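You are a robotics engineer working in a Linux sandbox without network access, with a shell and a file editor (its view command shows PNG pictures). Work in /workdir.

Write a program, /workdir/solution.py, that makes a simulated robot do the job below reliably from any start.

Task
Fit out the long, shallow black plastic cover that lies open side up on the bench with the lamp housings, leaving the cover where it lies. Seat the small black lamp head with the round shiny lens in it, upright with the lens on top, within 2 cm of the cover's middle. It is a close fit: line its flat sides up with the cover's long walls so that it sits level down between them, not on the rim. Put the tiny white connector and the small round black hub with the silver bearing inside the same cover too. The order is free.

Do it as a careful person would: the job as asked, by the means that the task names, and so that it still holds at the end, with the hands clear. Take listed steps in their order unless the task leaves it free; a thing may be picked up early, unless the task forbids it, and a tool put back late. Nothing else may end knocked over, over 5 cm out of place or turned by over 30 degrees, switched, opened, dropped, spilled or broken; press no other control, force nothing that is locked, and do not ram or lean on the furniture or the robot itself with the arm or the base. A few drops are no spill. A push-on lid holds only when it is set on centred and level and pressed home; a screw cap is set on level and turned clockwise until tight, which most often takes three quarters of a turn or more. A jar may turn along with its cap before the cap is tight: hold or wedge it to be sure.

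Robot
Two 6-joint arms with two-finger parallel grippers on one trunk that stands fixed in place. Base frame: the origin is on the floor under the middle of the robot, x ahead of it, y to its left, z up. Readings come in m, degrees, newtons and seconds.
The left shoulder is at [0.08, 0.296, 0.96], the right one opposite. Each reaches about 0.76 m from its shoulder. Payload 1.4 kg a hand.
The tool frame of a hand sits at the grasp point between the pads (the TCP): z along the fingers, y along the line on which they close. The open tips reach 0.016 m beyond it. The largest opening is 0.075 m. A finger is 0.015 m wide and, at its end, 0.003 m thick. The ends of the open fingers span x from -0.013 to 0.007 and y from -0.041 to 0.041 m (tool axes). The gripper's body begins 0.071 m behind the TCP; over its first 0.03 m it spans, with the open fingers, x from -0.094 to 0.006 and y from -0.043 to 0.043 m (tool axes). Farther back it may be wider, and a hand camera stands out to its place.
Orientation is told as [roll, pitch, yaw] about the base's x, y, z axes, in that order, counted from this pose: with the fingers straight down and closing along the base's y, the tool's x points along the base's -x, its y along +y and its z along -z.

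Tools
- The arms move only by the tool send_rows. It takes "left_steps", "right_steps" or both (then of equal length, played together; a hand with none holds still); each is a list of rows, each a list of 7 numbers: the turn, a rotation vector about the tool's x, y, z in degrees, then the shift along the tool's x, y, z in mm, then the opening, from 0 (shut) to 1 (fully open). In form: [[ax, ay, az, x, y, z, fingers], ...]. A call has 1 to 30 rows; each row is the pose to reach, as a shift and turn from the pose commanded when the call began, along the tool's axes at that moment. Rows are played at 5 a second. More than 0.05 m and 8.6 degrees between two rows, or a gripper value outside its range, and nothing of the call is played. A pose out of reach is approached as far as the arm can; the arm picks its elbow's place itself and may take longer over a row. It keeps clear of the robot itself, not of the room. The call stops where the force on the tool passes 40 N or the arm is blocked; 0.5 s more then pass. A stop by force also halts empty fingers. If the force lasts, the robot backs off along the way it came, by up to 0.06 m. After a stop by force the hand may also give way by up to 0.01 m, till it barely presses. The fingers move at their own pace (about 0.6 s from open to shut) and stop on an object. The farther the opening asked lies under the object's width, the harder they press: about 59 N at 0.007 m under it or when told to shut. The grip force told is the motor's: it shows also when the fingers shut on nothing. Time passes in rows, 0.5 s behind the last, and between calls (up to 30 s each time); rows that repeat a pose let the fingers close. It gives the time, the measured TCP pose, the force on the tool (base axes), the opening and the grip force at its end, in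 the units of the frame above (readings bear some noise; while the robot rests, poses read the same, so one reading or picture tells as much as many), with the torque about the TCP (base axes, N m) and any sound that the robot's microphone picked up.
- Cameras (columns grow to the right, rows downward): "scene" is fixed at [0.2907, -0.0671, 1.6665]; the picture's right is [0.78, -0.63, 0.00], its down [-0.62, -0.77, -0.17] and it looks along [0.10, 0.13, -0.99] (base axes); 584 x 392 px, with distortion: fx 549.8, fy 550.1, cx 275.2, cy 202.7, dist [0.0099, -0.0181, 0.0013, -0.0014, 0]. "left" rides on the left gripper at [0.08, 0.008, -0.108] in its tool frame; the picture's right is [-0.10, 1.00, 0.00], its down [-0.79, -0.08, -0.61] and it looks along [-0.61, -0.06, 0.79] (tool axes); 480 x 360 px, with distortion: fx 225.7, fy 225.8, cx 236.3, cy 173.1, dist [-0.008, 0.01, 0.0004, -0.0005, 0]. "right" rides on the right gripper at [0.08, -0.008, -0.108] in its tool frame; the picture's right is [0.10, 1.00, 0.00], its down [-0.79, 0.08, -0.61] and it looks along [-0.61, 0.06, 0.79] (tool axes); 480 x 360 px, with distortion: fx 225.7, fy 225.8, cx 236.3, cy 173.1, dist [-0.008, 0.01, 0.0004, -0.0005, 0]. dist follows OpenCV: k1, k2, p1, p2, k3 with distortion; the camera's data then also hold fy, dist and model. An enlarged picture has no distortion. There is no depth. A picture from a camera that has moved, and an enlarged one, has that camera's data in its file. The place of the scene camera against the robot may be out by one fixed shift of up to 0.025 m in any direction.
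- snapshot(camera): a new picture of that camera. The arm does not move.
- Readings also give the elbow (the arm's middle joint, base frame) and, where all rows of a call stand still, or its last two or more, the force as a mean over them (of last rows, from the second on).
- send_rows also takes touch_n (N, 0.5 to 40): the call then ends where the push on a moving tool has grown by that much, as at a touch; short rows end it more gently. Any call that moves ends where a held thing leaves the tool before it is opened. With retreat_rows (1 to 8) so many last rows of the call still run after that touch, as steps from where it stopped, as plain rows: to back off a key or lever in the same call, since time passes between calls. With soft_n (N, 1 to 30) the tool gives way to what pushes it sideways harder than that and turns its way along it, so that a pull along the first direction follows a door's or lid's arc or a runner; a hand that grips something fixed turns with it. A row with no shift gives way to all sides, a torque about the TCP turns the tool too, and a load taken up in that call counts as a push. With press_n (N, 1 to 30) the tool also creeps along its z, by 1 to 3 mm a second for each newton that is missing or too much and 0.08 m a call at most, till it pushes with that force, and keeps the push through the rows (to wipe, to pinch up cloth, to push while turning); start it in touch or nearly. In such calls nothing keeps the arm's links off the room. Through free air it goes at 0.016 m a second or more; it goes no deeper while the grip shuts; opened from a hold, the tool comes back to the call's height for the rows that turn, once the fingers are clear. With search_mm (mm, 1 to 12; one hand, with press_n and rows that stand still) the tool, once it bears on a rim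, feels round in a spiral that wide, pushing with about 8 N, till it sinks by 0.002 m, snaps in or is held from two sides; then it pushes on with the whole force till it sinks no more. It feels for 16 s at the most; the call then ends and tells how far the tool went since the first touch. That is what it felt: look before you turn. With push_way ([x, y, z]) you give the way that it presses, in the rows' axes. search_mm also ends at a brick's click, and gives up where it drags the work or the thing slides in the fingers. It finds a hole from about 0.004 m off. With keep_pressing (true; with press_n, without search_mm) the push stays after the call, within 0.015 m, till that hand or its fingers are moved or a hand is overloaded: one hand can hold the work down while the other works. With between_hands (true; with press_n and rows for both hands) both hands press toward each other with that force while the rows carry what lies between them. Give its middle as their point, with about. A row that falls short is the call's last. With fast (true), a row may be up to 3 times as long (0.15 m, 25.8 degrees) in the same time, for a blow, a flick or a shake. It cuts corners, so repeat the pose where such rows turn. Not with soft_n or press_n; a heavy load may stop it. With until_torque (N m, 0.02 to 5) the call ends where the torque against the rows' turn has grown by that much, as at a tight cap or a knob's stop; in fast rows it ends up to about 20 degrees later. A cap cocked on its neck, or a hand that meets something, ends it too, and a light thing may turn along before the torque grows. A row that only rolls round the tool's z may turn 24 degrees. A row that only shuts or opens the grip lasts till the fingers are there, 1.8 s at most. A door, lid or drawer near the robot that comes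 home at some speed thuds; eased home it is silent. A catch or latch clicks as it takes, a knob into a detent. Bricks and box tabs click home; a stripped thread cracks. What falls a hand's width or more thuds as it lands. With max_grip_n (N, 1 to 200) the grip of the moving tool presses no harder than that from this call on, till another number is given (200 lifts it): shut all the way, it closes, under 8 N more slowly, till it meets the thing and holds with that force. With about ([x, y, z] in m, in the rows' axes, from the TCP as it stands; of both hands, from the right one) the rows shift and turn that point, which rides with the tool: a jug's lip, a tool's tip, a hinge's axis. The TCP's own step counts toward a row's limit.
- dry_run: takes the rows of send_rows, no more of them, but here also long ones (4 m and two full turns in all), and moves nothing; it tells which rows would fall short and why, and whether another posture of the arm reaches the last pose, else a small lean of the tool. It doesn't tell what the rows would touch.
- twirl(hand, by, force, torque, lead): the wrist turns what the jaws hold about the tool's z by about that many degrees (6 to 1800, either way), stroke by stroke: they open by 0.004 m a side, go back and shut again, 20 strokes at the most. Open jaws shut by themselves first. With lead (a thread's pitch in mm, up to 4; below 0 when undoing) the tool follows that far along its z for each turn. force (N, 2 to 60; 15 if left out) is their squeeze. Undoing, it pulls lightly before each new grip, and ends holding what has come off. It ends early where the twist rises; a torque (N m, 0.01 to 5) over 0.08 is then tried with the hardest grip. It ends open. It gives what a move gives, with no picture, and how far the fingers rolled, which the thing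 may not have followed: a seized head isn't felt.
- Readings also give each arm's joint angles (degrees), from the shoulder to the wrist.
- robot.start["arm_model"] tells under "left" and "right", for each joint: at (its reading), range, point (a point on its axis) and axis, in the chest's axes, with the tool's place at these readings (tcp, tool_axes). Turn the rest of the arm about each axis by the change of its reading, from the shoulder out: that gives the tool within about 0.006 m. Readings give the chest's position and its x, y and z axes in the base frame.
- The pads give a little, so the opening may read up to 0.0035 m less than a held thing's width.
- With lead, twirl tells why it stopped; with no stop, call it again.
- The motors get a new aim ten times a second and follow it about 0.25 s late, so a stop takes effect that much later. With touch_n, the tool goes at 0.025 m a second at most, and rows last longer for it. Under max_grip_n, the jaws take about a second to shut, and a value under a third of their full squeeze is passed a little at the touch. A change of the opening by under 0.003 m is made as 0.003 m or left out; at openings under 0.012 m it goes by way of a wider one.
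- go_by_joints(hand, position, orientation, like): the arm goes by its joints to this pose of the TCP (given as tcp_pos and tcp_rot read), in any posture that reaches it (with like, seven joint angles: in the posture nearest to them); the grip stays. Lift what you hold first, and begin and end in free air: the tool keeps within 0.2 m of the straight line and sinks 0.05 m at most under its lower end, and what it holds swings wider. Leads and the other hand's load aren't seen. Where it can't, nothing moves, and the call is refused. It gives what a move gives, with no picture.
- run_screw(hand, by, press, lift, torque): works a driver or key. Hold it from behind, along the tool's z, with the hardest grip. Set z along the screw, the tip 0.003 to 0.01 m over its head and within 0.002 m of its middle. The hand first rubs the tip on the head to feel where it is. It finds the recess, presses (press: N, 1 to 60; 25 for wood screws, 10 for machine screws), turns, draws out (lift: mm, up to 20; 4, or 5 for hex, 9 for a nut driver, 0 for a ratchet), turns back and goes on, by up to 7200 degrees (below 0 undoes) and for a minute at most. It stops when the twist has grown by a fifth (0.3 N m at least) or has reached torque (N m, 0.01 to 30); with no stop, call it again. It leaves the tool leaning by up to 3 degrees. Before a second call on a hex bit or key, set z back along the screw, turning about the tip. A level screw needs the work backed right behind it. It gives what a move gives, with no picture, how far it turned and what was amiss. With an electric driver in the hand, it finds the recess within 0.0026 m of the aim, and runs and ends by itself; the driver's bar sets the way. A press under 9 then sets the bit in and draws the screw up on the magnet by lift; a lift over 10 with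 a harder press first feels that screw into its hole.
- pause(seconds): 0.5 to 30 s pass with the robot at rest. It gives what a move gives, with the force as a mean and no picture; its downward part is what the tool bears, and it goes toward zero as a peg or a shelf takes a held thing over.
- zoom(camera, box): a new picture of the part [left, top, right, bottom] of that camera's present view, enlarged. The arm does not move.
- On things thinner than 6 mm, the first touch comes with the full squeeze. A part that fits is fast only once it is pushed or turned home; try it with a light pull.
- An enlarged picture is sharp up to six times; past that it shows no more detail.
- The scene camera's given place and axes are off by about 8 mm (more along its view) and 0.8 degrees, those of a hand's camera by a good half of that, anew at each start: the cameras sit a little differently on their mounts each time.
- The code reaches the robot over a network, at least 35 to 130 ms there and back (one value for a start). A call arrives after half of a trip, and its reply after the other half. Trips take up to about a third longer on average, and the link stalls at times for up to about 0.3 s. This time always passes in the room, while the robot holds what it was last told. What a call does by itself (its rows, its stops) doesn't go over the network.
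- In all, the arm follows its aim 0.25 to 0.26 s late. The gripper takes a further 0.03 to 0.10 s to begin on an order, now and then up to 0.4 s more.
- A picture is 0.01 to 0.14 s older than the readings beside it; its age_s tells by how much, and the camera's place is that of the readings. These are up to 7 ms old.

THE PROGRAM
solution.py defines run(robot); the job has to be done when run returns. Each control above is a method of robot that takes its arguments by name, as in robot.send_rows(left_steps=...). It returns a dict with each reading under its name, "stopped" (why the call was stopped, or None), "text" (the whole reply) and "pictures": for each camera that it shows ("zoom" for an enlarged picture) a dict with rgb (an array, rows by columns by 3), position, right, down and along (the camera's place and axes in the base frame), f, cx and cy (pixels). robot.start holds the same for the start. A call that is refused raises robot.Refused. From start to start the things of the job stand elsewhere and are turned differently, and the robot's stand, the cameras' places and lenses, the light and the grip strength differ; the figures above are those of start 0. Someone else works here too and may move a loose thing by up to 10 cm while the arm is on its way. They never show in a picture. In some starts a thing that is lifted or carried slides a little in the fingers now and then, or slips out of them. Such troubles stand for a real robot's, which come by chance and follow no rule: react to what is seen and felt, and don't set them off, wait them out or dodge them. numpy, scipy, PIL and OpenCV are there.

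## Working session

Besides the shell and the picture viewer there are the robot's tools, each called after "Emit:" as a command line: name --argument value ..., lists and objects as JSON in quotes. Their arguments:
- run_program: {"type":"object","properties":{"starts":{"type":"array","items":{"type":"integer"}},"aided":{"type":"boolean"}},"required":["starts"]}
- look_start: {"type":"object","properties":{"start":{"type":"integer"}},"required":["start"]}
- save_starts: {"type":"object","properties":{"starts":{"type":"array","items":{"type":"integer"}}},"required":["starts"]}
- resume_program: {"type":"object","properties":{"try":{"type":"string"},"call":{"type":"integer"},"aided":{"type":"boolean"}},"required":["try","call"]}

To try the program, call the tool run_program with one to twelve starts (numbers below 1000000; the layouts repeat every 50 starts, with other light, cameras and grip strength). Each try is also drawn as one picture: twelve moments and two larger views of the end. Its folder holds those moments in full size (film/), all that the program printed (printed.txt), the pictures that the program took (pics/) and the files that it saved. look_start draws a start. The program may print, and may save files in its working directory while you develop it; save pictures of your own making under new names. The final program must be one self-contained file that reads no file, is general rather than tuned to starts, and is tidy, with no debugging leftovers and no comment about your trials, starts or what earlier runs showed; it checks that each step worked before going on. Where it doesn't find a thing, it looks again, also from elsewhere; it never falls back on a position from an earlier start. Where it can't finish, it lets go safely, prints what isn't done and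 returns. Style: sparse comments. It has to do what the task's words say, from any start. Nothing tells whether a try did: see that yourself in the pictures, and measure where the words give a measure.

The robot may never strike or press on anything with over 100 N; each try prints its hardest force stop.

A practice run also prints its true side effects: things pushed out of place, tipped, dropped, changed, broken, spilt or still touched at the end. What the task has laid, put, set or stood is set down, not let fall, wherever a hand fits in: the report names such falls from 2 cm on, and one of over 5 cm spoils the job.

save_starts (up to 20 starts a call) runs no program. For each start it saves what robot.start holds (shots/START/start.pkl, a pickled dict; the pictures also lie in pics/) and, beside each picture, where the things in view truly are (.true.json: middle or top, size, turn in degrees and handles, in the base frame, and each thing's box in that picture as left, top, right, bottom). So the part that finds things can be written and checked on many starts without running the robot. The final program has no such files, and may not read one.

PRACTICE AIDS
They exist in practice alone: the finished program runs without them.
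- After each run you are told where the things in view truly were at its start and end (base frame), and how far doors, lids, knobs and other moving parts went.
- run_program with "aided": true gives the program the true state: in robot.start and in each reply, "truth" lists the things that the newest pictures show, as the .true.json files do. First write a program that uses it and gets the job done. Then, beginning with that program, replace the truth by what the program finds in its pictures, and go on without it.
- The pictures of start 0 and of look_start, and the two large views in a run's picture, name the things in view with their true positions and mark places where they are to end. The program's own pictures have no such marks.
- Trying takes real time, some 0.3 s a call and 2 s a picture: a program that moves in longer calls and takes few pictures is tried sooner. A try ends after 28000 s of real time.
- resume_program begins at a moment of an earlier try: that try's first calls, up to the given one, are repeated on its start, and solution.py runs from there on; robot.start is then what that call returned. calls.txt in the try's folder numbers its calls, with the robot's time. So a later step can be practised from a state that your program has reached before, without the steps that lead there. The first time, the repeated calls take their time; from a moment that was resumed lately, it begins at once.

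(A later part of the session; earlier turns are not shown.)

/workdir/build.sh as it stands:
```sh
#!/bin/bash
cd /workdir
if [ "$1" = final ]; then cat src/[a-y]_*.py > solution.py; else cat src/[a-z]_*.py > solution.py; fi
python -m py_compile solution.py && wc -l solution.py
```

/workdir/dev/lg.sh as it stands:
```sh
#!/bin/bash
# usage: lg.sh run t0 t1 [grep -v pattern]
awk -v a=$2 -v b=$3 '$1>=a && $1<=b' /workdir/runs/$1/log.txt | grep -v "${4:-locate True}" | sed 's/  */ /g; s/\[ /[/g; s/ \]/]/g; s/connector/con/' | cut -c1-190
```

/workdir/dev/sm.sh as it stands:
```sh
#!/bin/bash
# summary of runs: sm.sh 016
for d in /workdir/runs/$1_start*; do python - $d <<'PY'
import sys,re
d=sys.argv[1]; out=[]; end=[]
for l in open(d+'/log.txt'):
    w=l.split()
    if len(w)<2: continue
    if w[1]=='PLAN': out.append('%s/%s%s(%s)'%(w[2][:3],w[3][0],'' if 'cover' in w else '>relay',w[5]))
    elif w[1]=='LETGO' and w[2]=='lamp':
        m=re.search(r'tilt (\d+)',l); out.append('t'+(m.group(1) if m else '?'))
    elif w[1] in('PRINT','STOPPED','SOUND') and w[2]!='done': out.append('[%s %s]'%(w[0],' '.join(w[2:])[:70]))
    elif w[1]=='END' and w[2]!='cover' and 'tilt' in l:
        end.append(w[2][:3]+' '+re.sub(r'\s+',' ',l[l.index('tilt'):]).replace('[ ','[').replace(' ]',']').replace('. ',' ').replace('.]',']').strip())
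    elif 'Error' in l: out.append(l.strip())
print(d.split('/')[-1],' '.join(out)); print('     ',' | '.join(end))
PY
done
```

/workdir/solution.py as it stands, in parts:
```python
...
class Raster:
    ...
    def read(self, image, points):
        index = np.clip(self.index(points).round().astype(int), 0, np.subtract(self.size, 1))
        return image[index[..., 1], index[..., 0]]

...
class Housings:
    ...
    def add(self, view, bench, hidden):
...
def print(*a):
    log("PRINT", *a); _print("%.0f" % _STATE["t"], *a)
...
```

Emit:
run_program --starts '[400,431,432,413,436,434,420,429,415,437,425,417]' --aided true

```text
start 400: the program ran to its end; ended at 507 s after 504 calls; force stops 0; side effects: none; picture: runs/036_start400/film.png
truly, at the start (base frame, m): lamp head middle [0.399, 0.064, 0.778], turned -99.0 degrees; black yoke cover middle [0.616, 0.008, 0.761], turned 133.0 degrees; dropped connector middle [0.316, 0.04, 0.753], turned 118.0 degrees; red-dot spindle hub middle [0.489, 0.156, 0.761], turned 139.0 degrees; insulating tape middle [0.382, 0.184, 0.759], turned 45.0 degrees; red-dot hub bearing middle [0.489, 0.156, 0.775], slid to 0.0 (shut 0.0, open 0.007); black lamp housing middle [0.713, 0.167, 0.845], turned 31.0 degrees
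truly, at the end (base frame, m): lamp head middle [0.607, 0.002, 0.79], turned -137.0 degrees; black yoke cover middle [0.613, 0.005, 0.761], turned 133.0 degrees; dropped connector middle [0.636, -0.039, 0.757], turned 45.0 degrees; red-dot spindle hub middle [0.657, -0.021, 0.77], turned 94.0 degrees; black lamp housing middle [0.63, 0.564, 0.845], turned 55.0 degrees; insulating tape middle [0.382, 0.184, 0.759], turned 45.0 degrees
truly, parts that move: red-dot hub bearing slides from 0 (shut) to 7 (open) mm: 0 at the start, 0 to 0 on the way, 0 at the end
89 the connector is not where it was
506 done

start 431: the program ran to its end; ended at 280 s after 235 calls; force stops 0; side effects: none; picture: runs/036_start431/film.png
truly, at the start (base frame, m): lamp head middle [0.468, -0.061, 0.778], turned -145.0 degrees; black yoke cover middle [0.637, -0.009, 0.761], turned 173.0 degrees; dropped connector middle [0.426, -0.02, 0.753], turned 171.0 degrees; red-dot spindle hub middle [0.553, 0.143, 0.761], turned 76.0 degrees; insulating tape middle [0.417, 0.148, 0.759], turned 45.0 degrees; red-dot hub bearing middle [0.553, 0.143, 0.775], slid to 0.0 (shut 0.0, open 0.007)
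truly, at the end (base frame, m): lamp head middle [0.634, -0.005, 0.791], turned -96.0 degrees; black yoke cover middle [0.637, -0.011, 0.761], turned 174.0 degrees; dropped connector middle [0.617, -0.027, 0.757], turned 109.0 degrees; red-dot spindle hub middle [0.683, -0.002, 0.77], turned 81.0 degrees; black lamp housing middle [0.665, 0.529, 0.845], turned 55.0 degrees
truly, parts that move: red-dot hub bearing slides from 0 (shut) to 7 (open) mm: 0 at the start, 0 to 0 on the way, 0 at the end
280 done

start 432: the program ran to its end; ended at 248 s after 225 calls; force stops 0; side effects: none; picture: runs/036_start432/film.png
truly, at the start (base frame, m): lamp head middle [0.518, 0.089, 0.778], turned -53.0 degrees; black yoke cover middle [0.658, -0.05, 0.761], turned 13.0 degrees; dropped connector middle [0.489, -0.072, 0.753], turned 48.0 degrees; red-dot spindle hub middle [0.561, 0.208, 0.761], turned 139.0 degrees; insulating tape middle [0.417, 0.148, 0.759], turned 45.0 degrees; red-dot hub bearing middle [0.561, 0.208, 0.775], slid to 0.0 (shut 0.0, open 0.007); black lamp housing middle [0.748, 0.131, 0.845], turned 31.0 degrees; black lamp housing middle [0.665, 0.529, 0.845], turned 55.0 degrees
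truly, at the end (base frame, m): lamp head middle [0.665, -0.042, 0.791], turned -76.0 degrees; black yoke cover middle [0.657, -0.049, 0.761], turned 14.0 degrees; dropped connector middle [0.62, -0.077, 0.757], turned 6.0 degrees; red-dot spindle hub middle [0.611, -0.046, 0.77], turned 144.0 degrees; black lamp housing middle [0.665, 0.529, 0.845], turned 55.0 degrees
truly, parts that move: red-dot hub bearing slides from 0 (shut) to 7 (open) mm: 0 at the start, 0 to 0 on the way, 0 at the end
247 done

start 413: the program ran to its end; ended at 243 s after 232 calls; force stops 0; side effects: none; picture: runs/036_start413/film.png
truly, at the start (base frame, m): lamp head middle [0.367, -0.011, 0.778], turned -103.0 degrees; black yoke cover middle [0.62, -0.115, 0.761], turned -128.0 degrees; dropped connector middle [0.552, 0.023, 0.753], turned -132.0 degrees; red-dot spindle hub middle [0.569, 0.218, 0.761], turned -113.0 degrees; insulating tape middle [0.417, 0.148, 0.759], turned 45.0 degrees; red-dot hub bearing middle [0.569, 0.218, 0.775], slid to 0.0 (shut 0.0, open 0.007)
truly, at the end (base frame, m): lamp head middle [0.612, -0.116, 0.791], turned -128.0 degrees; black yoke cover middle [0.62, -0.115, 0.761], turned -128.0 degrees; dropped connector middle [0.593, -0.125, 0.757], turned 152.0 degrees; red-dot spindle hub middle [0.637, -0.073, 0.771], turned -108.0 degrees
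truly, parts that move: red-dot hub bearing slides from 0 (shut) to 7 (open) mm: 0 at the start, 0 to 0 on the way, 0 at the end
243 done

start 436: the program ran to its end; ended at 281 s after 242 calls; force stops 0; side effects: none; picture: runs/036_start436/film.png
truly, at the start (base frame, m): lamp head middle [0.313, 0.025, 0.778], turned 46.0 degrees; black yoke cover middle [0.431, -0.048, 0.761], turned -130.0 degrees; dropped connector middle [0.265, 0.093, 0.753], turned -60.0 degrees; red-dot spindle hub middle [0.484, 0.266, 0.761], turned -34.0 degrees; insulating tape middle [0.311, 0.184, 0.759], turned 45.0 degrees; red-dot hub bearing middle [0.484, 0.266, 0.775], slid to 0.0 (shut 0.0, open 0.007); black lamp housing middle [0.642, 0.167, 0.845], turned 31.0 degrees
truly, at the end (base frame, m): lamp head middle [0.423, -0.049, 0.791], turned 50.0 degrees; black yoke cover middle [0.431, -0.048, 0.761], turned -130.0 degrees; dropped connector middle [0.451, -0.002, 0.757], turned -38.0 degrees; red-dot spindle hub middle [0.47, -0.025, 0.77], turned -51.0 degrees; black lamp housing middle [0.559, 0.564, 0.845], turned 55.0 degrees; insulating tape middle [0.311, 0.184, 0.759], turned 45.0 degrees
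truly, parts that move: red-dot hub bearing slides from 0 (shut) to 7 (open) mm: 0 at the start, 0 to 0 on the way, 0 at the end
85 the connector is not where it was
280 done

start 434: the program ran to its end; ended at 244 s after 216 calls; force stops 0; side effects: none; picture: runs/036_start434/film.png
truly, at the start (base frame, m): lamp head middle [0.33, 0.09, 0.778], turned -132.0 degrees; black yoke cover middle [0.465, -0.113, 0.761], turned -45.0 degrees; dropped connector middle [0.378, 0.015, 0.753], turned -83.0 degrees; red-dot spindle hub middle [0.454, 0.15, 0.761], turned 108.0 degrees; insulating tape middle [0.382, 0.184, 0.759], turned 45.0 degrees; red-dot hub bearing middle [0.454, 0.15, 0.775], slid to 0.0 (shut 0.0, open 0.007); black lamp housing middle [0.713, 0.167, 0.845], turned 31.0 degrees
truly, at the end (base frame, m): lamp head middle [0.475, -0.115, 0.791], turned 135.0 degrees; black yoke cover middle [0.465, -0.112, 0.761], turned -45.0 degrees; dropped connector middle [0.446, -0.064, 0.757], turned -134.0 degrees; red-dot spindle hub middle [0.441, -0.073, 0.773], turned 70.0 degrees; black lamp housing middle [0.63, 0.564, 0.845], turned 55.0 degrees; insulating tape middle [0.382, 0.184, 0.759], turned 45.0 degrees
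truly, parts that move: red-dot hub bearing slides from 0 (shut) to 7 (open) mm: 0 at the start, 0 to 0 on the way, 0 at the end
243 done

start 420: the program ran to its end; ended at 254 s after 229 calls; force stops 0; side effects: none; picture: runs/036_start420/film.png
truly, at the start (base frame, m): lamp head middle [0.385, 0.048, 0.778], turned 53.0 degrees; black yoke cover middle [0.6, -0.077, 0.761], turned 45.0 degrees; dropped connector middle [0.515, -0.008, 0.753], turned -102.0 degrees; red-dot spindle hub middle [0.466, 0.093, 0.761], turned -150.0 degrees; insulating tape middle [0.347, 0.148, 0.759], turned 45.0 degrees; red-dot hub bearing middle [0.466, 0.093, 0.775], slid to 0.0 (shut 0.0, open 0.007); black lamp housing middle [0.678, 0.131, 0.845], turned 31.0 degrees
truly, at the end (base frame, m): lamp head middle [0.602, -0.068, 0.791], turned 45.0 degrees; black yoke cover middle [0.599, -0.076, 0.761], turned 45.0 degrees; dropped connector middle [0.555, -0.1, 0.757], turned 138.0 degrees; red-dot spindle hub middle [0.561, -0.097, 0.772], turned 142.0 degrees; black lamp housing middle [0.595, 0.529, 0.845], turned 55.0 degrees
truly, parts that move: red-dot hub bearing slides from 0 (shut) to 7 (open) mm: 0 at the start, 0 to 0 on the way, 0 at the end
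253 done

start 429: the program ran to its end; ended at 366 s after 359 calls; force stops 0; side effects: none; picture: runs/036_start429/film.png
truly, at the start (base frame, m): lamp head middle [0.51, 0.046, 0.778], turned -54.0 degrees; black yoke cover middle [0.583, -0.016, 0.761], turned -139.0 degrees; dropped connector middle [0.482, -0.017, 0.753], turned 101.0 degrees; red-dot spindle hub middle [0.512, 0.16, 0.761], turned 145.0 degrees; insulating tape middle [0.417, 0.148, 0.759], turned 45.0 degrees; red-dot hub bearing middle [0.512, 0.16, 0.775], slid to 0.0 (shut 0.0, open 0.007); black lamp housing middle [0.748, 0.131, 0.845], turned 31.0 degrees
truly, at the end (base frame, m): lamp head middle [0.578, -0.01, 0.791], turned -50.0 degrees; black yoke cover middle [0.581, -0.015, 0.761], turned -140.0 degrees; dropped connector middle [0.611, 0.029, 0.757], turned 137.0 degrees; red-dot spindle hub middle [0.627, 0.006, 0.77], turned 143.0 degrees
truly, parts that move: red-dot hub bearing slides from 0 (shut) to 7 (open) mm: 0 at the start, 0 to 0 on the way, 0 at the end
365 done

start 415: the program ran to its end; ended at 372 s after 312 calls; force stops 0; side effects: none; picture: runs/036_start415/film.png
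truly, at the start (base frame, m): lamp head middle [0.537, 0.065, 0.778], turned 117.0 degrees; black yoke cover middle [0.52, -0.091, 0.761], turned 50.0 degrees; dropped connector middle [0.476, -0.039, 0.753], turned 169.0 degrees; red-dot spindle hub middle [0.671, 0.009, 0.761], turned -41.0 degrees; insulating tape middle [0.417, 0.148, 0.759], turned 45.0 degrees; red-dot hub bearing middle [0.671, 0.009, 0.775], slid to 0.0 (shut 0.0, open 0.007); black lamp housing middle [0.748, 0.131, 0.845], turned 31.0 degrees
truly, at the end (base frame, m): lamp head middle [0.521, -0.081, 0.791], turned 140.0 degrees; black yoke cover middle [0.52, -0.09, 0.761], turned 50.0 degrees; dropped connector middle [0.478, -0.118, 0.757], turned 144.0 degrees; red-dot spindle hub middle [0.502, -0.134, 0.77], turned -90.0 degrees
truly, parts that move: red-dot hub bearing slides from 0 (shut) to 7 (open) mm: 0 at the start, 0 to 0 on the way, 0 at the end
82 the connector is not where it was
371 done

start 437: the program ran to its end; ended at 290 s after 247 calls; force stops 0; side effects: none; picture: runs/036_start437/film.png
truly, at the start (base frame, m): lamp head middle [0.46, -0.018, 0.778], turned -42.0 degrees; black yoke cover middle [0.597, 0.051, 0.761], turned 155.0 degrees; dropped connector middle [0.264, 0.098, 0.753], turned -84.0 degrees; red-dot spindle hub middle [0.405, 0.282, 0.761], turned 45.0 degrees; insulating tape middle [0.347, 0.219, 0.759], turned 45.0 degrees; red-dot hub bearing middle [0.405, 0.282, 0.775], slid to 0.0 (shut 0.0, open 0.007); black lamp housing middle [0.678, 0.202, 0.845], turned 31.0 degrees
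truly, at the end (base frame, m): lamp head middle [0.598, 0.056, 0.791], turned -25.0 degrees; black yoke cover middle [0.597, 0.051, 0.761], turned 155.0 degrees; dropped connector middle [0.567, 0.05, 0.757], turned -90.0 degrees; red-dot spindle hub middle [0.634, 0.019, 0.77], turned 57.0 degrees; insulating tape middle [0.347, 0.219, 0.759], turned 45.0 degrees
truly, parts that move: red-dot hub bearing slides from 0 (shut) to 7 (open) mm: 0 at the start, 0 to 0 on the way, 0 at the end
84 the connector is not where it was
289 done

start 425: the program ran to its end; ended at 425 s after 410 calls; force stops 0; side effects: none; picture: runs/036_start425/film.png
truly, at the start (base frame, m): lamp head middle [0.367, 0.02, 0.778], turned -55.0 degrees; black yoke cover middle [0.563, -0.081, 0.761], turned -147.0 degrees; dropped connector middle [0.404, -0.022, 0.753], turned 93.0 degrees; red-dot spindle hub middle [0.461, 0.16, 0.761], turned 25.0 degrees; insulating tape middle [0.347, 0.148, 0.759], turned 45.0 degrees; red-dot hub bearing middle [0.461, 0.16, 0.775], slid to 0.0 (shut 0.0, open 0.007)
truly, at the end (base frame, m): lamp head middle [0.558, -0.079, 0.791], turned -58.0 degrees; black yoke cover middle [0.563, -0.081, 0.761], turned -147.0 degrees; dropped connector middle [0.554, -0.11, 0.757], turned -38.0 degrees; red-dot spindle hub middle [0.596, -0.046, 0.771], turned 1.0 degrees; black lamp housing middle [0.595, 0.529, 0.845], turned 55.0 degrees
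truly, parts that move: red-dot hub bearing slides from 0 (shut) to 7 (open) mm: 0 at the start, 0 to 0 on the way, 0 at the end
103 the left hand does not get to its place
425 done

start 417: the program ran to its end; ended at 281 s after 240 calls; force stops 0; side effects: none; picture: runs/036_start417/film.png
truly, at the start (base frame, m): lamp head middle [0.393, 0.041, 0.778], turned 131.0 degrees; black yoke cover middle [0.481, -0.11, 0.761], turned -132.0 degrees; dropped connector middle [0.377, -0.077, 0.753], turned 154.0 degrees; red-dot spindle hub middle [0.474, 0.128, 0.761], turned -90.0 degrees; insulating tape middle [0.347, 0.148, 0.759], turned 45.0 degrees; red-dot hub bearing middle [0.474, 0.128, 0.775], slid to 0.0 (shut 0.0, open 0.007); black lamp housing middle [0.678, 0.131, 0.845], turned 31.0 degrees
truly, at the end (base frame, m): lamp head middle [0.472, -0.112, 0.791], turned 138.0 degrees; black yoke cover middle [0.481, -0.11, 0.761], turned -132.0 degrees; dropped connector middle [0.501, -0.067, 0.757], turned 135.0 degrees; red-dot spindle hub middle [0.519, -0.089, 0.77], turned -55.0 degrees; black lamp housing middle [0.595, 0.529, 0.845], turned 55.0 degrees; insulating tape middle [0.347, 0.148, 0.759], turned 45.0 degrees
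truly, parts that move: red-dot hub bearing slides from 0 (shut) to 7 (open) mm: 0 at the start, 0 to 0 on the way, 0 at the end
143 the hub is not where it was
280 done
```

```bash
cd /workdir; dev/sm.sh 036 | cut -c1-210; cat src/a_geometry.py
```

```text
036_start400 con/r(5.7) [89.4 the connector is not where it was] con/r(5.7) hub/l(6.8) lam/l(2.4) t7 lam/l(2.3) t8 lam/l(2.3) t8 lam/l(2.0) t9
      con tilt 0 z [4 10] rel [-47.9 13.2 7] | hub tilt 17 z [1 39] rel [-49 -14.4 20] | lam tilt 9 z [8 72] rel [1.9 6.4 40]
036_start413 con/r(6.7) hub/l(4.9) lam/r(2.4) t4
      con tilt 0 z [4 10] rel [24.5 -15.1 7] | hub tilt 19 z [2 39] rel [-43.6 -12.5 21] | lam tilt 4 z [11 71] rel [5.7 -5.7 41]
036_start415 con/r(1.4) [81.5 the connector is not where it was] con/r(3.4) lam/r(1.2) t4 hub/l>relay(3.0) hub/r(7.4)
      con tilt 0 z [4 10] rel [-48.4 14.2 7] | hub tilt 18 z [1 39] rel [-45.3 -14.5 20] | lam tilt 4 z [11 71] rel [7.5 5 41]
036_start417 con/r(1.6) hub/l(2.1) [143.3 the hub is not where it was] hub/l(2.3) lam/r(1.4) t3
      con tilt 0 z [4 10] rel [-45.3 -13.9 7] | hub tilt 17 z [3 38] rel [-41 14.2 20] | lam tilt 3 z [11 70] rel [7.5 -5.4 41]
036_start420 con/r(4.1) hub/r(5.5) lam/r(2.3) t3
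      con tilt 0 z [4 10] rel [-48.1 14.1 7] | hub tilt 8 z [8 36] rel [-41.7 12 22] | lam tilt 3 z [12 70] rel [7.8 3.5 41]
036_start425 con/l(6.3) [102.7 the left hand does not get to its place] con/r(6.4) hub/r(1.6) lam/r(1.8) t8 lam/r(2.3) t5 lam/r(2.2) t1
      con tilt 0 z [4 10] rel [23.3 19.4 7] | hub tilt 19 z [1 41] rel [-46.7 -11.4 21] | lam tilt 3 z [11 70] rel [3.1 -4.4 41]
036_start429 con/l(7.2) hub/l(2.6) lam/r(1.9) t7 lam/r(1.2) t7 lam/r(1.3) t3
      con tilt 0 z [4 10] rel [-51.3 -14.4 7] | hub tilt 17 z [3 38] rel [-48.7 13.5 20] | lam tilt 3 z [11 70] rel [-0.9 -5.8 41]
036_start431 hub/l(7.1) con/l(10.2) lam/l(3.3) t3
      con tilt 0 z [4 10] rel [18.2 18 7] | hub tilt 17 z [4 37] rel [-44.8 -13.8 20] | lam tilt 3 z [11 70] rel [3.6 -5.7 41]
036_start432 con/r(7.3) hub/l(3.1) lam/r(4.1) t5
      con tilt 0 z [4 10] rel [-42.7 -18.2 7] | hub tilt 17 z [1 39] rel [-43.9 14 20] | lam tilt 5 z [11 71] rel [9.5 4.9 41]
036_start434 con/r(2.7) hub/l(5.0) lam/r(3.3) t5
      con tilt 1 z [4 10] rel [-47.4 20.5 7] | hub tilt 6 z [9 37] rel [-44.5 10.6 23] | lam tilt 5 z [11 71] rel [9.2 4.9 41]
036_start436 con/l(1.9) [85.0 the connector is not where it was] con/l(1.3) hub/l(1.8) lam/r(1.2) t6
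      con tilt 0 z [4 10] rel [-48.1 -14.2 7] | hub tilt 17 z [3 38] rel [-42.7 15.1 20] | lam tilt 6 z [10 71] rel [5.9 -5.5 41]
036_start437 con/r(6.9) [83.8 the connector is not where it was] con/r(7.3) hub/l(3.3) lam/l(1.7) t4
      con tilt 0 z [4 10] rel [26.8 13.6 7] | hub tilt 17 z [3 38] rel [-47.1 13.4 20] | lam tilt 4 z [11 71] rel [1.2 -5 41]
"""Seats the lamp head in the open cover and puts the hub and the connector in beside it.

The scene camera maps the bench and finds the parts. A hand camera finds its own true
pose in that map from the bench's speckle, and steers the hand by what it sees.
"""
from collections import namedtuple
from copy import copy
from functools import cached_property
from itertools import pairwise

import cv2
import numpy as np
from scipy.spatial import ConvexHull
from scipy.spatial.transform import Rotation

MM = 0.001
DEG = np.pi / 180
BENCH = 0.75
FLOOR, RIB, RING, RIM = 3 * MM, 13 * MM, 17 * MM, 22 * MM
FULL_OPENING = 75 * MM
SIDE = {"left": 1, "right": -1}


class Setback(Exception):
    """A step did not go as planned: look again and plan anew."""


# ---------------------------------------------------------------- geometry

def pose(rotation=None, position=(0, 0, 0)):
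    T = np.eye(4)
    if rotation is not None:
        T[:3, :3] = rotation
    T[:3, 3] = position
    return T


def turn(vector):
    return Rotation.from_rotvec(vector).as_matrix()


def turn_between(A, B):
    """Rotation vector from pose A to pose B, in base axes."""
    return Rotation.from_matrix(B[:3, :3] @ A[:3, :3].T).as_rotvec()


def inverse(T):
    return np.linalg.inv(T)


def apply(T, points):
    return np.asarray(points) @ T[:3, :3].T + T[:3, 3]


def shifted(T, shift):
    return pose(T[:3, :3], T[:3, 3] + shift)


def raised(T, height):
    return shifted(T, (0, 0, height))


def aloft(T, height):
    """T moved straight up or down to that height over the bench."""
    return raised(T, BENCH + height - T[2, 3])


def nudged(T, twists):
    """T turned about its own origin and shifted by each twist (turn, shift), in base axes."""
    twists = np.asarray(twists)
    out = np.tile(np.eye(4), twists.shape[:-1] + (1, 1))
    out[..., :3, :3] = turn(twists[..., :3]) @ T[:3, :3]
    out[..., :3, 3] = T[:3, 3] + twists[..., 3:]
    return out


def between(A, B, share):
    return nudged(A, share * np.r_[turn_between(A, B), B[:3, 3] - A[:3, 3]])


def upright(x, y, yaw, z=BENCH):
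    return pose(turn([0, 0, yaw]), (x, y, z))


def yaw_of(T):
    return np.arctan2(T[1, 0] - T[0, 1], T[0, 0] + T[1, 1])


def tilt_of(T):
    return np.arccos(np.clip(T[2, 2], -1, 1))


def wrapped(angle, period=2 * np.pi):
    return (angle + period / 2) % period - period / 2


def distance(A, B):
    return np.linalg.norm(A[:3, 3] - B[:3, 3])


def first(pair):
    return pair[0]


def second(pair):
    return pair[1]


def skew(v):
    return np.cross(np.eye(3), v)


def spread(tilt=0.0, yaw=0.0, across=0.0, height=0.0):
    """Covariance of a twist, from standard deviations in degrees and mm."""
    return np.diag(np.square([tilt * DEG, tilt * DEG, yaw * DEG, across * MM, across * MM, height * MM]))


def recentred(cov, arm):
    """The same uncertainty told about a point that lies `arm` away."""
    A = np.eye(6)
    A[3:, :3] = -skew(arm)
    return A @ cov @ A.T


FINGERS_DOWN = np.diag([-1.0, 1.0, -1.0])


def tool_pose(position, heading, lean, roll=0.0):
    """The fingers point down, leaning by `lean` toward `heading`, and close across that."""
    return pose(Rotation.from_euler("xyz", [roll, -lean, heading]).as_matrix() @ FINGERS_DOWN, position)


def angles_of(T):
    return Rotation.from_matrix(T[:3, :3] @ FINGERS_DOWN).as_euler("xyz")


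# ---------------------------------------------------------------- arm kinematics

SHOULDER_OFFSET, UPPER_ARM, FOREARM, WRIST = 0.02, 0.264, 0.2522, 0.074
TCP_FROM_WRIST = np.array([0.044, 0.0, 0.1663])


def arm_base(hand):
    return np.array([0.06, 0.3 * SIDE[hand], 0.96])


def joints_for(hand, T):
    """Azimuth, shoulder, elbow, wrist pitch, swing and roll for a tool pose, and the arm's span."""
    wrist = T[:3, 3] - T[:3, :3] @ TCP_FROM_WRIST - arm_base(hand)
    azimuth = np.arctan2(wrist[1], wrist[0])
    local = turn([0, 0, -azimuth]) @ T[:3, :3] @ FINGERS_DOWN
    pitch, swing, roll = Rotation.from_matrix(local).as_euler("YXZ")
    out = np.hypot(wrist[0], wrist[1]) - SHOULDER_OFFSET + WRIST * np.sin(pitch)
    up = wrist[2] + WRIST * np.cos(pitch)
    span = np.hypot(out, up)
    at_shoulder = np.arccos(np.clip((UPPER_ARM**2 + span**2 - FOREARM**2) / (2 * UPPER_ARM * span), -1, 1))
    at_elbow = np.arccos(np.clip((UPPER_ARM**2 + FOREARM**2 - span**2) / (2 * UPPER_ARM * FOREARM), -1, 1))
    shoulder, elbow = np.arctan2(up, out) + at_shoulder, np.pi - at_elbow
    return np.array([azimuth, shoulder, elbow, pitch + shoulder - elbow, swing, roll]), span


def pose_for(hand, joints):
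    azimuth, shoulder, elbow, bend, swing, roll = joints
    pitch = bend - shoulder + elbow
    out = UPPER_ARM * np.cos(shoulder) + FOREARM * np.cos(shoulder - elbow) - WRIST * np.sin(pitch)
    up = UPPER_ARM * np.sin(shoulder) + FOREARM * np.sin(shoulder - elbow) - WRIST * np.cos(pitch)
    about = turn([0, 0, azimuth])
    R = about @ Rotation.from_euler("YXZ", [pitch, swing, roll]).as_matrix() @ FINGERS_DOWN
    return pose(R, arm_base(hand) + about @ [out + SHOULDER_OFFSET, 0, up] + R @ TCP_FROM_WRIST)


def strain(hand, T):
    """0 for an easy posture, 1 at the edge of what the arm does well, more beyond it."""
    (_, _, elbow, bend, swing, roll), span = joints_for(hand, T)
    return max(0.0, (span - 0.46) / 0.04, (elbow / DEG - 135) / 18, (bend / DEG + 4) / 12,
               (abs(swing) / DEG - 35) / 30, (abs(roll) / DEG - 60) / 48)
```

```bash
cd /workdir && grep -n "PLAN lamp\|LETGO lamp\|     lamp " runs/036_start400/log.txt | tail -14 | sed 's/  */ /g' | cut -c1-220; dev/lg.sh 036_start400 262 300 "locate\|option\|mosaic\|fit #-1\|fit #.* lamp" | cut -c1-200 | tail -42
```

```text
138: 192.0 lamp [405.4 77.5 0. ] r[ 0. 0. -8.4] [187.8 122.9 0. ] r[ 0. 0. -141.] | true [399. 64.] yaw -99.0 tilt 0 z [ 0. 56.]
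235: 256.7 lamp [405.4 77.5 0. ] r[ 0. 0. -8.5] [188. 122.7 0. ] r[ 0. 0. -141.2] | true [399. 64.] yaw -99.0 tilt 0 z [ 0. 56.]
239: 256.7 PLAN lamp left cost 2.4 [399.3 78.4 41.6] r[ 0. -45. -8.5] cover [ 8.5 0. 13. ] height 0.038 via [0.5 0.1]
369: 315.8 LETGO lamp [ 6.5 3.9 13.9] r[ -4.9 -0.7 179.1] | true [608. 6.] yaw -138.0 tilt 7 z [ 9. 72.] rel [ 3.9 5.9 41. ]
382: 325.8 lamp [616.4 24. 15.9] r[ 8.5 3.1 -47.8] [ 6.3 1.8 15.9] r[ 8.5 3.1 179.7] | true [608. 6.] yaw -138.0 tilt 7 z [ 9. 72.] rel [ 3.9 5.9 41. ]
386: 325.8 PLAN lamp left cost 2.3 [608.9 23.3 56.7] r[ 12.3 -46.2 -57.1] cover [ 4.1 -0. 13. ] height 0.038 via [0.6 0. ]
477: 373.4 LETGO lamp [ 1. 2.6 15.8] r[ -4.1 -0.9 -179.9] | true [611. 2.] yaw -138.0 tilt 8 z [ 9. 72.] rel [-0.3 5.6 41. ]
490: 383.2 lamp [619.8 20.1 14.8] r[ 9. 2.8 -47.4] [ 1.2 1.6 14.8] r[ 9. 2.8 -179.8] | true [611. 2.] yaw -138.0 tilt 8 z [ 9. 72.] rel [-0.3 5.6 41. ]
494: 383.2 PLAN lamp left cost 2.3 [611.9 19.2 55.4] r[ 13.1 -46.4 -57.4] cover [ 3.8 0. 13. ] height 0.038 via [0.6 0. ]
581: 431.6 LETGO lamp [ 2.8 3. 13.2] r[ -5.3 0.2 179.1] | true [609. 2.] yaw -136.0 tilt 8 z [ 9. 72.] rel [ 0.5 6.4 41. ]
594: 441.3 lamp [618.1 20.8 13.7] r[ 9.3 2.3 -45.8] [ 3. 1.5 13.7] r[ 9.3 2.3 -178.8] | true [609. 2.] yaw -136.0 tilt 8 z [ 9. 72.] rel [ 0.5 6.4 41. ]
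598: 441.3 PLAN lamp left cost 2.0 [610.1 19.4 54.9] r[ 12.6 -42. -54.7] cover [ 4. 0. 13.] height 0.038 via [0.6 0. ]
703: 495.9 LETGO lamp [ 2.4 3.7 15.1] r[ -4.3 -1.1 179.8] | true [607. 2.] yaw -137.0 tilt 9 z [ 8. 72.] rel [ 1.9 6.4 40. ]
716: 505.8 lamp [616.2 20.3 13.9] r[ 9.5 2.9 -47.5] [ 3.6 1.5 13.9] r[ 9.5 2.9 179.5] | true [607. 2.] yaw -137.0 tilt 9 z [ 8. 72.] rel [ 1.9 6.4 40. ]
 264.6 move #196 l [311.2 135.9 270.] r[0. -25. -33.2] miss [1.3 -0.3 -0.2] [0. 0.1 -0.1] open 42.5 F [-2.1, 0.9, -3.1]
 266.4 jaws 0.075 0.0751 0.1
 269.0 move #199 l [376.2 93.4 141.6] r[0. -45. -8.5] miss [-1. -0.4 1.9] [-0.2 0.2 -0.1] open 75.1 F [0.2, 0.7, 2.2]
 271.8 move #202 l [398.4 78.9 86.6] r[0. -45. -9.] miss [-1.7 2. -0.9] [-0. -0.1 0.1] open 75.1 F [-2.8, 2.0, 1.9]
 274.1 move #205 l [398.8 78.8 41.6] r[-0. -45. -8.1] miss [-0.9 -0.5 -0.5] [0.2 0.1 -0.4] open 75.1 F [-0.3, 0.7, 2.0]
 277.0 jaws 0 0.0555 35.0
 277.0 grip [26.5 -0. 31.1] in cover [190.2 123.4 -0.4] r[-0.3 -0.2 -140.7]
 279.1 move #211 l [400.4 79.2 78.7] r[0. -45. -7.4] miss [-3. 0.6 -0.1] [0.1 0.5 -0.2] open 55.5 F [1.4, 0.3, -4.7]
 279.1 grip [26.5 -0. 31.1] in cover [193.5 125.7 37.6] r[0.2 0.6 -140.2]
 281.5 move #214 l [454.6 66.8 78.7] r[-0. -45. -17.7] miss [-4.6 3.8 -6.7] [0.9 0.8 0.3] open 55.5 F [-4.3, 2.2, 0.0]
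 281.5 grip [26.5 -0. 31.1] in cover [151.9 94.7 31.3] r[0.8 1.5 -150.2]
 284.0 move #217 l [508.8 54.4 78.7] r[0. -45. -28.] miss [-1.3 0.7 -0.8] [0.2 0.2 0.1] open 55.5 F [-4.0, 1.4, 0.1]
 284.0 grip [26.5 -0. 31.1] in cover [99.9 61.9 36.4] r[0.2 0.5 -160.4]
 286.6 move #220 l [561.9 42.7 78.7] r[0. -45. -37.7] miss [-0.6 0.2 -1.9] [0.2 0. 0.2] open 55.5 F [-6.0, 3.1, -0.4]
 286.6 grip [26.5 -0. 31.1] in cover [54.5 30.9 35.4] r[0.3 0.4 -170.]
 289.1 move #223 l [615.1 30.9 78.7] r[0. -45. -47.4] miss [0.2 1.1 0.5] [0.1 -0.1 0.3] open 55.5 F [-5.1, 0.4, -1.1]
 289.1 grip [26.5 -0. 31.1] in cover [8.9 -0.8 37.3] r[0.1 0.6 -179.8]
 289.1 fit #71 cover 0.58 [623.2 22.5 -0.7] r[-0. -0.2 132.6] moved [0.2 0.2 -0.7] | true [616. 8.] yaw 133.0 tilt 0 z [0. 22.]
 289.1 fit #72 cover 0.58 [623.3 22.5 -0.7] r[-0.1 -0.2 132.5] moved [0.2 0.1 -0.7] | true [616. 8.] yaw 133.0 tilt 0 z [0. 22.]
 289.1 grip [26.5 -0. 31.1] in cover [9. -0.5 38.] r[0.1 0.5 -179.8]
 291.7 move #228 l [617.4 32.9 72.6] r[-5.6 -44.9 -43.4] miss [0.2 1.2 -2.8] [0.5 0.2 0.2] open 55.5 F [-7.8, 3.4, -0.5]
 291.7 fit #75 cover 0.59 [623.3 22.4 -0.3] r[-0. 0. 132.6] moved [0.3 0. -0.3] | true [616. 8.] yaw 133.0 tilt 0 z [0. 22.]
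 291.7 fit #76 cover 0.60 [623.6 21. -1.] r[-0. -0.1 132.3] moved [0.6 -1.4 -1.] | true [616. 8.] yaw 133.0 tilt 0 z [0. 22.]
 291.7 grip [26.5 -0. 31.1] in cover [10. -1.7 28.9] r[-3.7 0.5 -179.8]
 293.4 trim [-0.3 -2.3 3.1]
 293.4 fit #79 cover 0.61 [623.3 21.4 -1.] r[-0. -0.1 132.7] moved [0.2 -0.9 -1.] | true [616. 8.] yaw 133.0 tilt 0 z [0. 22.]
 293.4 fit #80 cover 0.62 [623.9 20.9 -1.2] r[-0. -0.2 132.9] moved [0.8 -1.4 -1.2] | true [616. 8.] yaw 133.0 tilt 0 z [0. 22.]
 293.4 grip [26.5 -0. 31.1] in cover [8.5 -1. 30.8] r[-4. -0.3 179.8]
 295.7 move #234 l [617.3 32.2 57.6] r[-5.6 -45.1 -43.5] miss [2.4 -3. 3.9] [-0.7 -0.7 -0.3] open 55.5 F [3.3, -0.6, 0.6]
 295.7 fit #83 cover 0.57 [622.7 21.7 -0.6] r[-0. 0.1 132.5] moved [-0.3 -0.7 -0.6] | true [616. 8.] yaw 133.0 tilt 0 z [0. 22.]
 295.7 fit #84 cover 0.57 [622.4 21.3 -0.7] r[-0. -0. 131.9] moved [-0.6 -1.1 -0.7] | true [616. 8.] yaw 133.0 tilt 0 z [0. 22.]
 295.7 grip [26.5 -0. 31.1] in cover [4. -2.3 20.9] r[-3.9 -1.1 -179.8]
 297.5 trim [-4.7 1.7 -3.9]
 297.5 fit #87 cover 0.62 [622.8 21.8 -0.6] r[-0. 0. 132.5] moved [-0.2 -0.5 -0.6] | true [616. 8.] yaw 133.0 tilt 0 z [0. 22.]
 297.5 fit #88 cover 0.63 [623.1 21.4 -0.7] r[-0. 0.1 132.4] moved [0. -0.9 -0.7] | true [616. 8.] yaw 133.0 tilt 0 z [0. 22.]
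 297.5 grip [26.5 -0. 31.1] in cover [4.1 -2.2 20.7] r[-3.9 -1. -180.]
 299.8 move #240 l [616.6 33. 52.1] r[-5.7 -45.9 -43.5] miss [6.2 -2.5 8.9] [-0.7 -1.3 -0.1] open 55.5 F [8.3, -2.2, -1.2]
 299.8 fit #91 cover 0.60 [622.7 21.7 -0.7] r[-0. 0.1 132.6] moved [-0.3 -0.6 -0.7] | true [616. 8.] yaw 133.0 tilt 0 z [0. 22.]
 299.8 fit #92 cover 0.61 [622.6 21.6 -0.8] r[-0. 0.1 132.5] moved [-0.4 -0.7 -0.8] | true [616. 8.] yaw 133.0 tilt 0 z [0. 22.]
 299.8 grip [26.5 -0. 31.1] in cover [1.7 -3. 20.] r[-3.4 -2.3 179.9]
```

```bash
cd /workdir && ./build.sh final && awk 'length>120' solution.py; grep -n "truth\|open(\|pickle\|DEBUG\|start [0-9]" solution.py; python - <<'E'
import ast,re
src=open('/workdir/solution.py').read(); t=ast.parse(src)
names=set()
for n in ast.walk(t):
    if isinstance(n,(ast.FunctionDef,ast.ClassDef)): names.add(n.name)
    if isinstance(n,ast.Name) and isinstance(n.ctx,ast.Store): names.add(n.id)
    if isinstance(n,ast.Attribute) and isinstance(n.ctx,ast.Store): names.add(n.attr)
    if isinstance(n,ast.alias): names.add(n.asname or n.name)
print([n for n in names if len(re.findall(r'\b'+n+r'\b',src))<2])
E
grep -n "^\s*#" solution.py | cut -c1-150; tail -c 400 solution.py
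```

```text
1649 solution.py
[]
28:# ---------------------------------------------------------------- geometry
137:# ---------------------------------------------------------------- arm kinematics
179:# ---------------------------------------------------------------- shapes (in mm)
197:# An edge's sign is 1 where its inside is lighter, -1 where it is darker. It counts only
198:# while the cosine between its normal and the way to the camera is in the range `seen`.
292:# ---------------------------------------------------------------- pictures
470:# ---------------------------------------------------------------- matching shapes
539:# ---------------------------------------------------------------- finding things
607:# ---------------------------------------------------------------- the bench
772:# ---------------------------------------------------------------- the arms
775:# The height of the fingertips on a part, its width, the range of openings that is a sound grip on it,
776:# the opening before it is taken, how much wider the jaws go to let go of it, and their force.
799:        # Each joint's command must lead by its sag, and by its friction in the way that it moves.
946:# ---------------------------------------------------------------- the scene
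954:# The scores that confirm a thing where it is expected, that find it elsewhere, and that end the search.
997:            # It is too wide for the floor beside the rib, and leans on it.
1016:        # Until the lamp head is in, the others have to leave room for it.
1092:            # The cover's known size tells how high the camera truly hangs.
1114:# ---------------------------------------------------------------- planning
1123:# Spots in the cover: x, y and height in mm, and how much is against each.
1128:# The cost of each degree by which a part is tipped on its way.
1233:            # Between the hub and the ring on the cover's floor.
1240:            # The hub is not to lie on the connector.
1266:                    # Fingers on the lamp head's wall sides steady it as they open.
1325:            # The lamp head goes first only if the others are then easier to bring in.
1333:# ---------------------------------------------------------------- the job
1337:# The height from which a part may be let go in the cover.
1357:            # The hand and its load may hide most of the cover.
1361:        # The connector has no room to slide, and its white is lost against a light background.
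1376:            # The surprise is shared between the thing and the camera, by how unsure each was.
1454:            # Fingers that shut fast would flick it away.
1461:        # The closing fingers square and centre the part.
1505:            # On the narrow rib it stays level only against a long wall, toward which it tips a little.
1641:                # It cannot be quite level on the rib, so each round asks for a little less.
, pose())):
                # It cannot be quite level on the rib, so each round asks for a little less.
                scene.level_enough = min(scene.level_enough + 1 * DEG, 10 * DEG)


def run(robot):
    job = Job(robot)
    if succeeds(robot, job.prepare, tries=2):
        succeeds(robot, job.work, tries=2)
    print("not done: " + ", ".join(job.left_to_do()) if job.left_to_do() else "done")
```

Emit:
run_program --starts '[0,502]'

```text
start 0: the program ran to its end; ended at 252 s after 220 calls; force stops 0; side effects: none; picture: runs/037_start0/film.png
truly, at the start (base frame, m): lamp head middle [0.399, 0.064, 0.778], turned -99.0 degrees; black yoke cover middle [0.616, 0.008, 0.761], turned 133.0 degrees; dropped connector middle [0.316, 0.04, 0.753], turned 118.0 degrees; red-dot spindle hub middle [0.489, 0.156, 0.761], turned 139.0 degrees; insulating tape middle [0.382, 0.184, 0.759], turned 45.0 degrees; red-dot hub bearing middle [0.489, 0.156, 0.775], slid to 0.0 (shut 0.0, open 0.007); black lamp housing middle [0.713, 0.167, 0.845], turned 31.0 degrees; black lamp housing middle [0.63, 0.564, 0.845], turned 55.0 degrees
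truly, at the end (base frame, m): lamp head middle [0.613, 0.001, 0.791], turned -138.0 degrees; black yoke cover middle [0.616, 0.007, 0.761], turned 132.0 degrees; dropped connector middle [0.643, -0.035, 0.761], turned 42.0 degrees; red-dot spindle hub middle [0.579, 0.051, 0.778], turned -168.0 degrees; insulating tape middle [0.382, 0.184, 0.759], turned 45.0 degrees
truly, parts that move: red-dot hub bearing slides from 0 (shut) to 7 (open) mm: 0 at the start, 0 to 0 on the way, 0 at the end
not done: connector

start 502: the program ran to its end; ended at 245 s after 247 calls; force stops 0; side effects: none; picture: runs/037_start502/film.png
truly, at the start (base frame, m): lamp head middle [0.484, 0.062, 0.778], turned -147.0 degrees; black yoke cover middle [0.522, -0.102, 0.761], turned 82.0 degrees; dropped connector middle [0.326, 0.04, 0.753], turned 156.0 degrees; red-dot spindle hub middle [0.506, 0.175, 0.761], turned 112.0 degrees; insulating tape middle [0.347, 0.148, 0.759], turned 45.0 degrees; red-dot hub bearing middle [0.506, 0.175, 0.775], slid to 0.0 (shut 0.0, open 0.007); black lamp housing middle [0.678, 0.131, 0.845], turned 31.0 degrees
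truly, at the end (base frame, m): lamp head middle [0.514, -0.092, 0.791], turned -94.0 degrees; black yoke cover middle [0.519, -0.104, 0.761], turned 86.0 degrees; dropped connector middle [0.503, -0.15, 0.757], turned 172.0 degrees; red-dot spindle hub middle [0.532, -0.144, 0.774], turned 68.0 degrees; black lamp housing middle [0.595, 0.529, 0.845], turned 55.0 degrees
truly, parts that move: red-dot hub bearing slides from 0 (shut) to 7 (open) mm: 0 at the start, 0 to 0 on the way, 0 at the end
done
```

View /workdir/runs/037_start0/film.png

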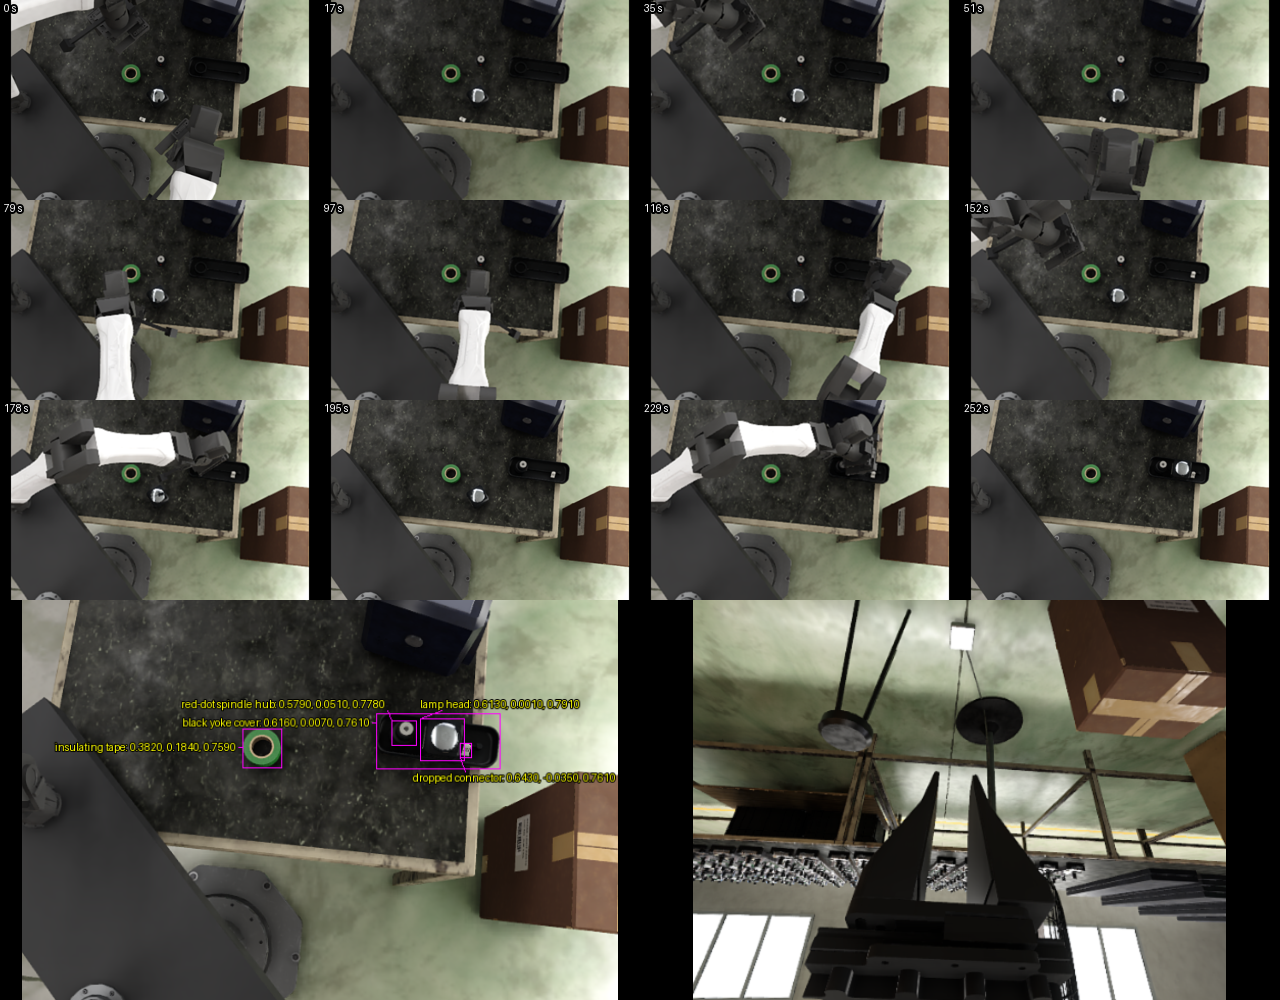

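```bash
cd /workdir && ./build.sh && ls runs/037_start0 runs/037_start0/film; cat runs/037_start0/printed.txt
```

```text
1748 solution.py
runs/037_start0:
calls.txt
film
film.png
pics
printed.txt
solution.py

runs/037_start0/film:
00_0s.png
01_17s.png
02_35s.png
03_51s.png
04_79s.png
05_97s.png
06_116s.png
07_152s.png
08_178s.png
09_195s.png
10_229s.png
11_252s.png
not done: connector
```

Emit:
run_program --starts '[0,450,500]' --aided true

```text
start 0: the program ran to its end; ended at 292 s after 255 calls; force stops 0; side effects: none; picture: runs/038_start0/film.png
truly, at the start (base frame, m): lamp head middle [0.399, 0.064, 0.778], turned -99.0 degrees; black yoke cover middle [0.616, 0.008, 0.761], turned 133.0 degrees; dropped connector middle [0.316, 0.04, 0.753], turned 118.0 degrees; red-dot spindle hub middle [0.489, 0.156, 0.761], turned 139.0 degrees; insulating tape middle [0.382, 0.184, 0.759], turned 45.0 degrees; red-dot hub bearing middle [0.489, 0.156, 0.775], slid to 0.0 (shut 0.0, open 0.007); black lamp housing middle [0.713, 0.167, 0.845], turned 31.0 degrees; black lamp housing middle [0.63, 0.564, 0.845], turned 55.0 degrees
truly, at the end (base frame, m): lamp head middle [0.615, 0.001, 0.791], turned -47.0 degrees; black yoke cover middle [0.616, 0.008, 0.761], turned 133.0 degrees; dropped connector middle [0.645, -0.037, 0.761], turned 43.0 degrees; red-dot spindle hub middle [0.578, 0.049, 0.778], turned 117.0 degrees; insulating tape middle [0.382, 0.184, 0.759], turned 45.0 degrees
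truly, parts that move: red-dot hub bearing slides from 0 (shut) to 7 (open) mm: 0 at the start, 0 to 0 on the way, 0 at the end
221 the lamp is not in the hand
290 not done: connector

start 450: the program ran to its end; ended at 243 s after 226 calls; force stops 0; side effects: none; picture: runs/038_start450/film.png
truly, at the start (base frame, m): lamp head middle [0.399, 0.064, 0.778], turned -99.0 degrees; black yoke cover middle [0.616, 0.008, 0.761], turned 133.0 degrees; dropped connector middle [0.316, 0.04, 0.753], turned 118.0 degrees; red-dot spindle hub middle [0.489, 0.156, 0.761], turned 139.0 degrees; insulating tape middle [0.382, 0.184, 0.759], turned 45.0 degrees; red-dot hub bearing middle [0.489, 0.156, 0.775], slid to 0.0 (shut 0.0, open 0.007); black lamp housing middle [0.713, 0.167, 0.845], turned 31.0 degrees
truly, at the end (base frame, m): lamp head middle [0.609, 0.007, 0.791], turned -137.0 degrees; black yoke cover middle [0.616, 0.007, 0.761], turned 133.0 degrees; dropped connector middle [0.639, -0.038, 0.757], turned 66.0 degrees; red-dot spindle hub middle [0.656, -0.016, 0.77], turned 102.0 degrees; insulating tape middle [0.382, 0.184, 0.759], turned 45.0 degrees
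truly, parts that move: red-dot hub bearing slides from 0 (shut) to 7 (open) mm: 0 at the start, 0 to 0 on the way, 0 at the end
242 done

start 500: the program ran to its end; ended at 383 s after 379 calls; force stops 0; side effects: none; picture: runs/038_start500/film.png
truly, at the start (base frame, m): lamp head middle [0.399, 0.064, 0.778], turned -99.0 degrees; black yoke cover middle [0.616, 0.008, 0.761], turned 133.0 degrees; dropped connector middle [0.316, 0.04, 0.753], turned 118.0 degrees; red-dot spindle hub middle [0.489, 0.156, 0.761], turned 139.0 degrees; insulating tape middle [0.382, 0.184, 0.759], turned 45.0 degrees; red-dot hub bearing middle [0.489, 0.156, 0.775], slid to 0.0 (shut 0.0, open 0.007); black lamp housing middle [0.713, 0.167, 0.845], turned 31.0 degrees
truly, at the end (base frame, m): lamp head middle [0.612, 0.002, 0.791], turned -137.0 degrees; black yoke cover middle [0.615, 0.007, 0.761], turned 133.0 degrees; dropped connector middle [0.638, -0.039, 0.757], turned 43.0 degrees; red-dot spindle hub middle [0.659, -0.019, 0.77], turned 148.0 degrees; black lamp housing middle [0.63, 0.564, 0.845], turned 55.0 degrees; insulating tape middle [0.382, 0.184, 0.759], turned 45.0 degrees
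truly, parts that move: red-dot hub bearing slides from 0 (shut) to 7 (open) mm: 0 at the start, 0 to 0 on the way, 0 at the end
213 the lamp is not in the hand
248 the lamp is not in the hand
382 done
```

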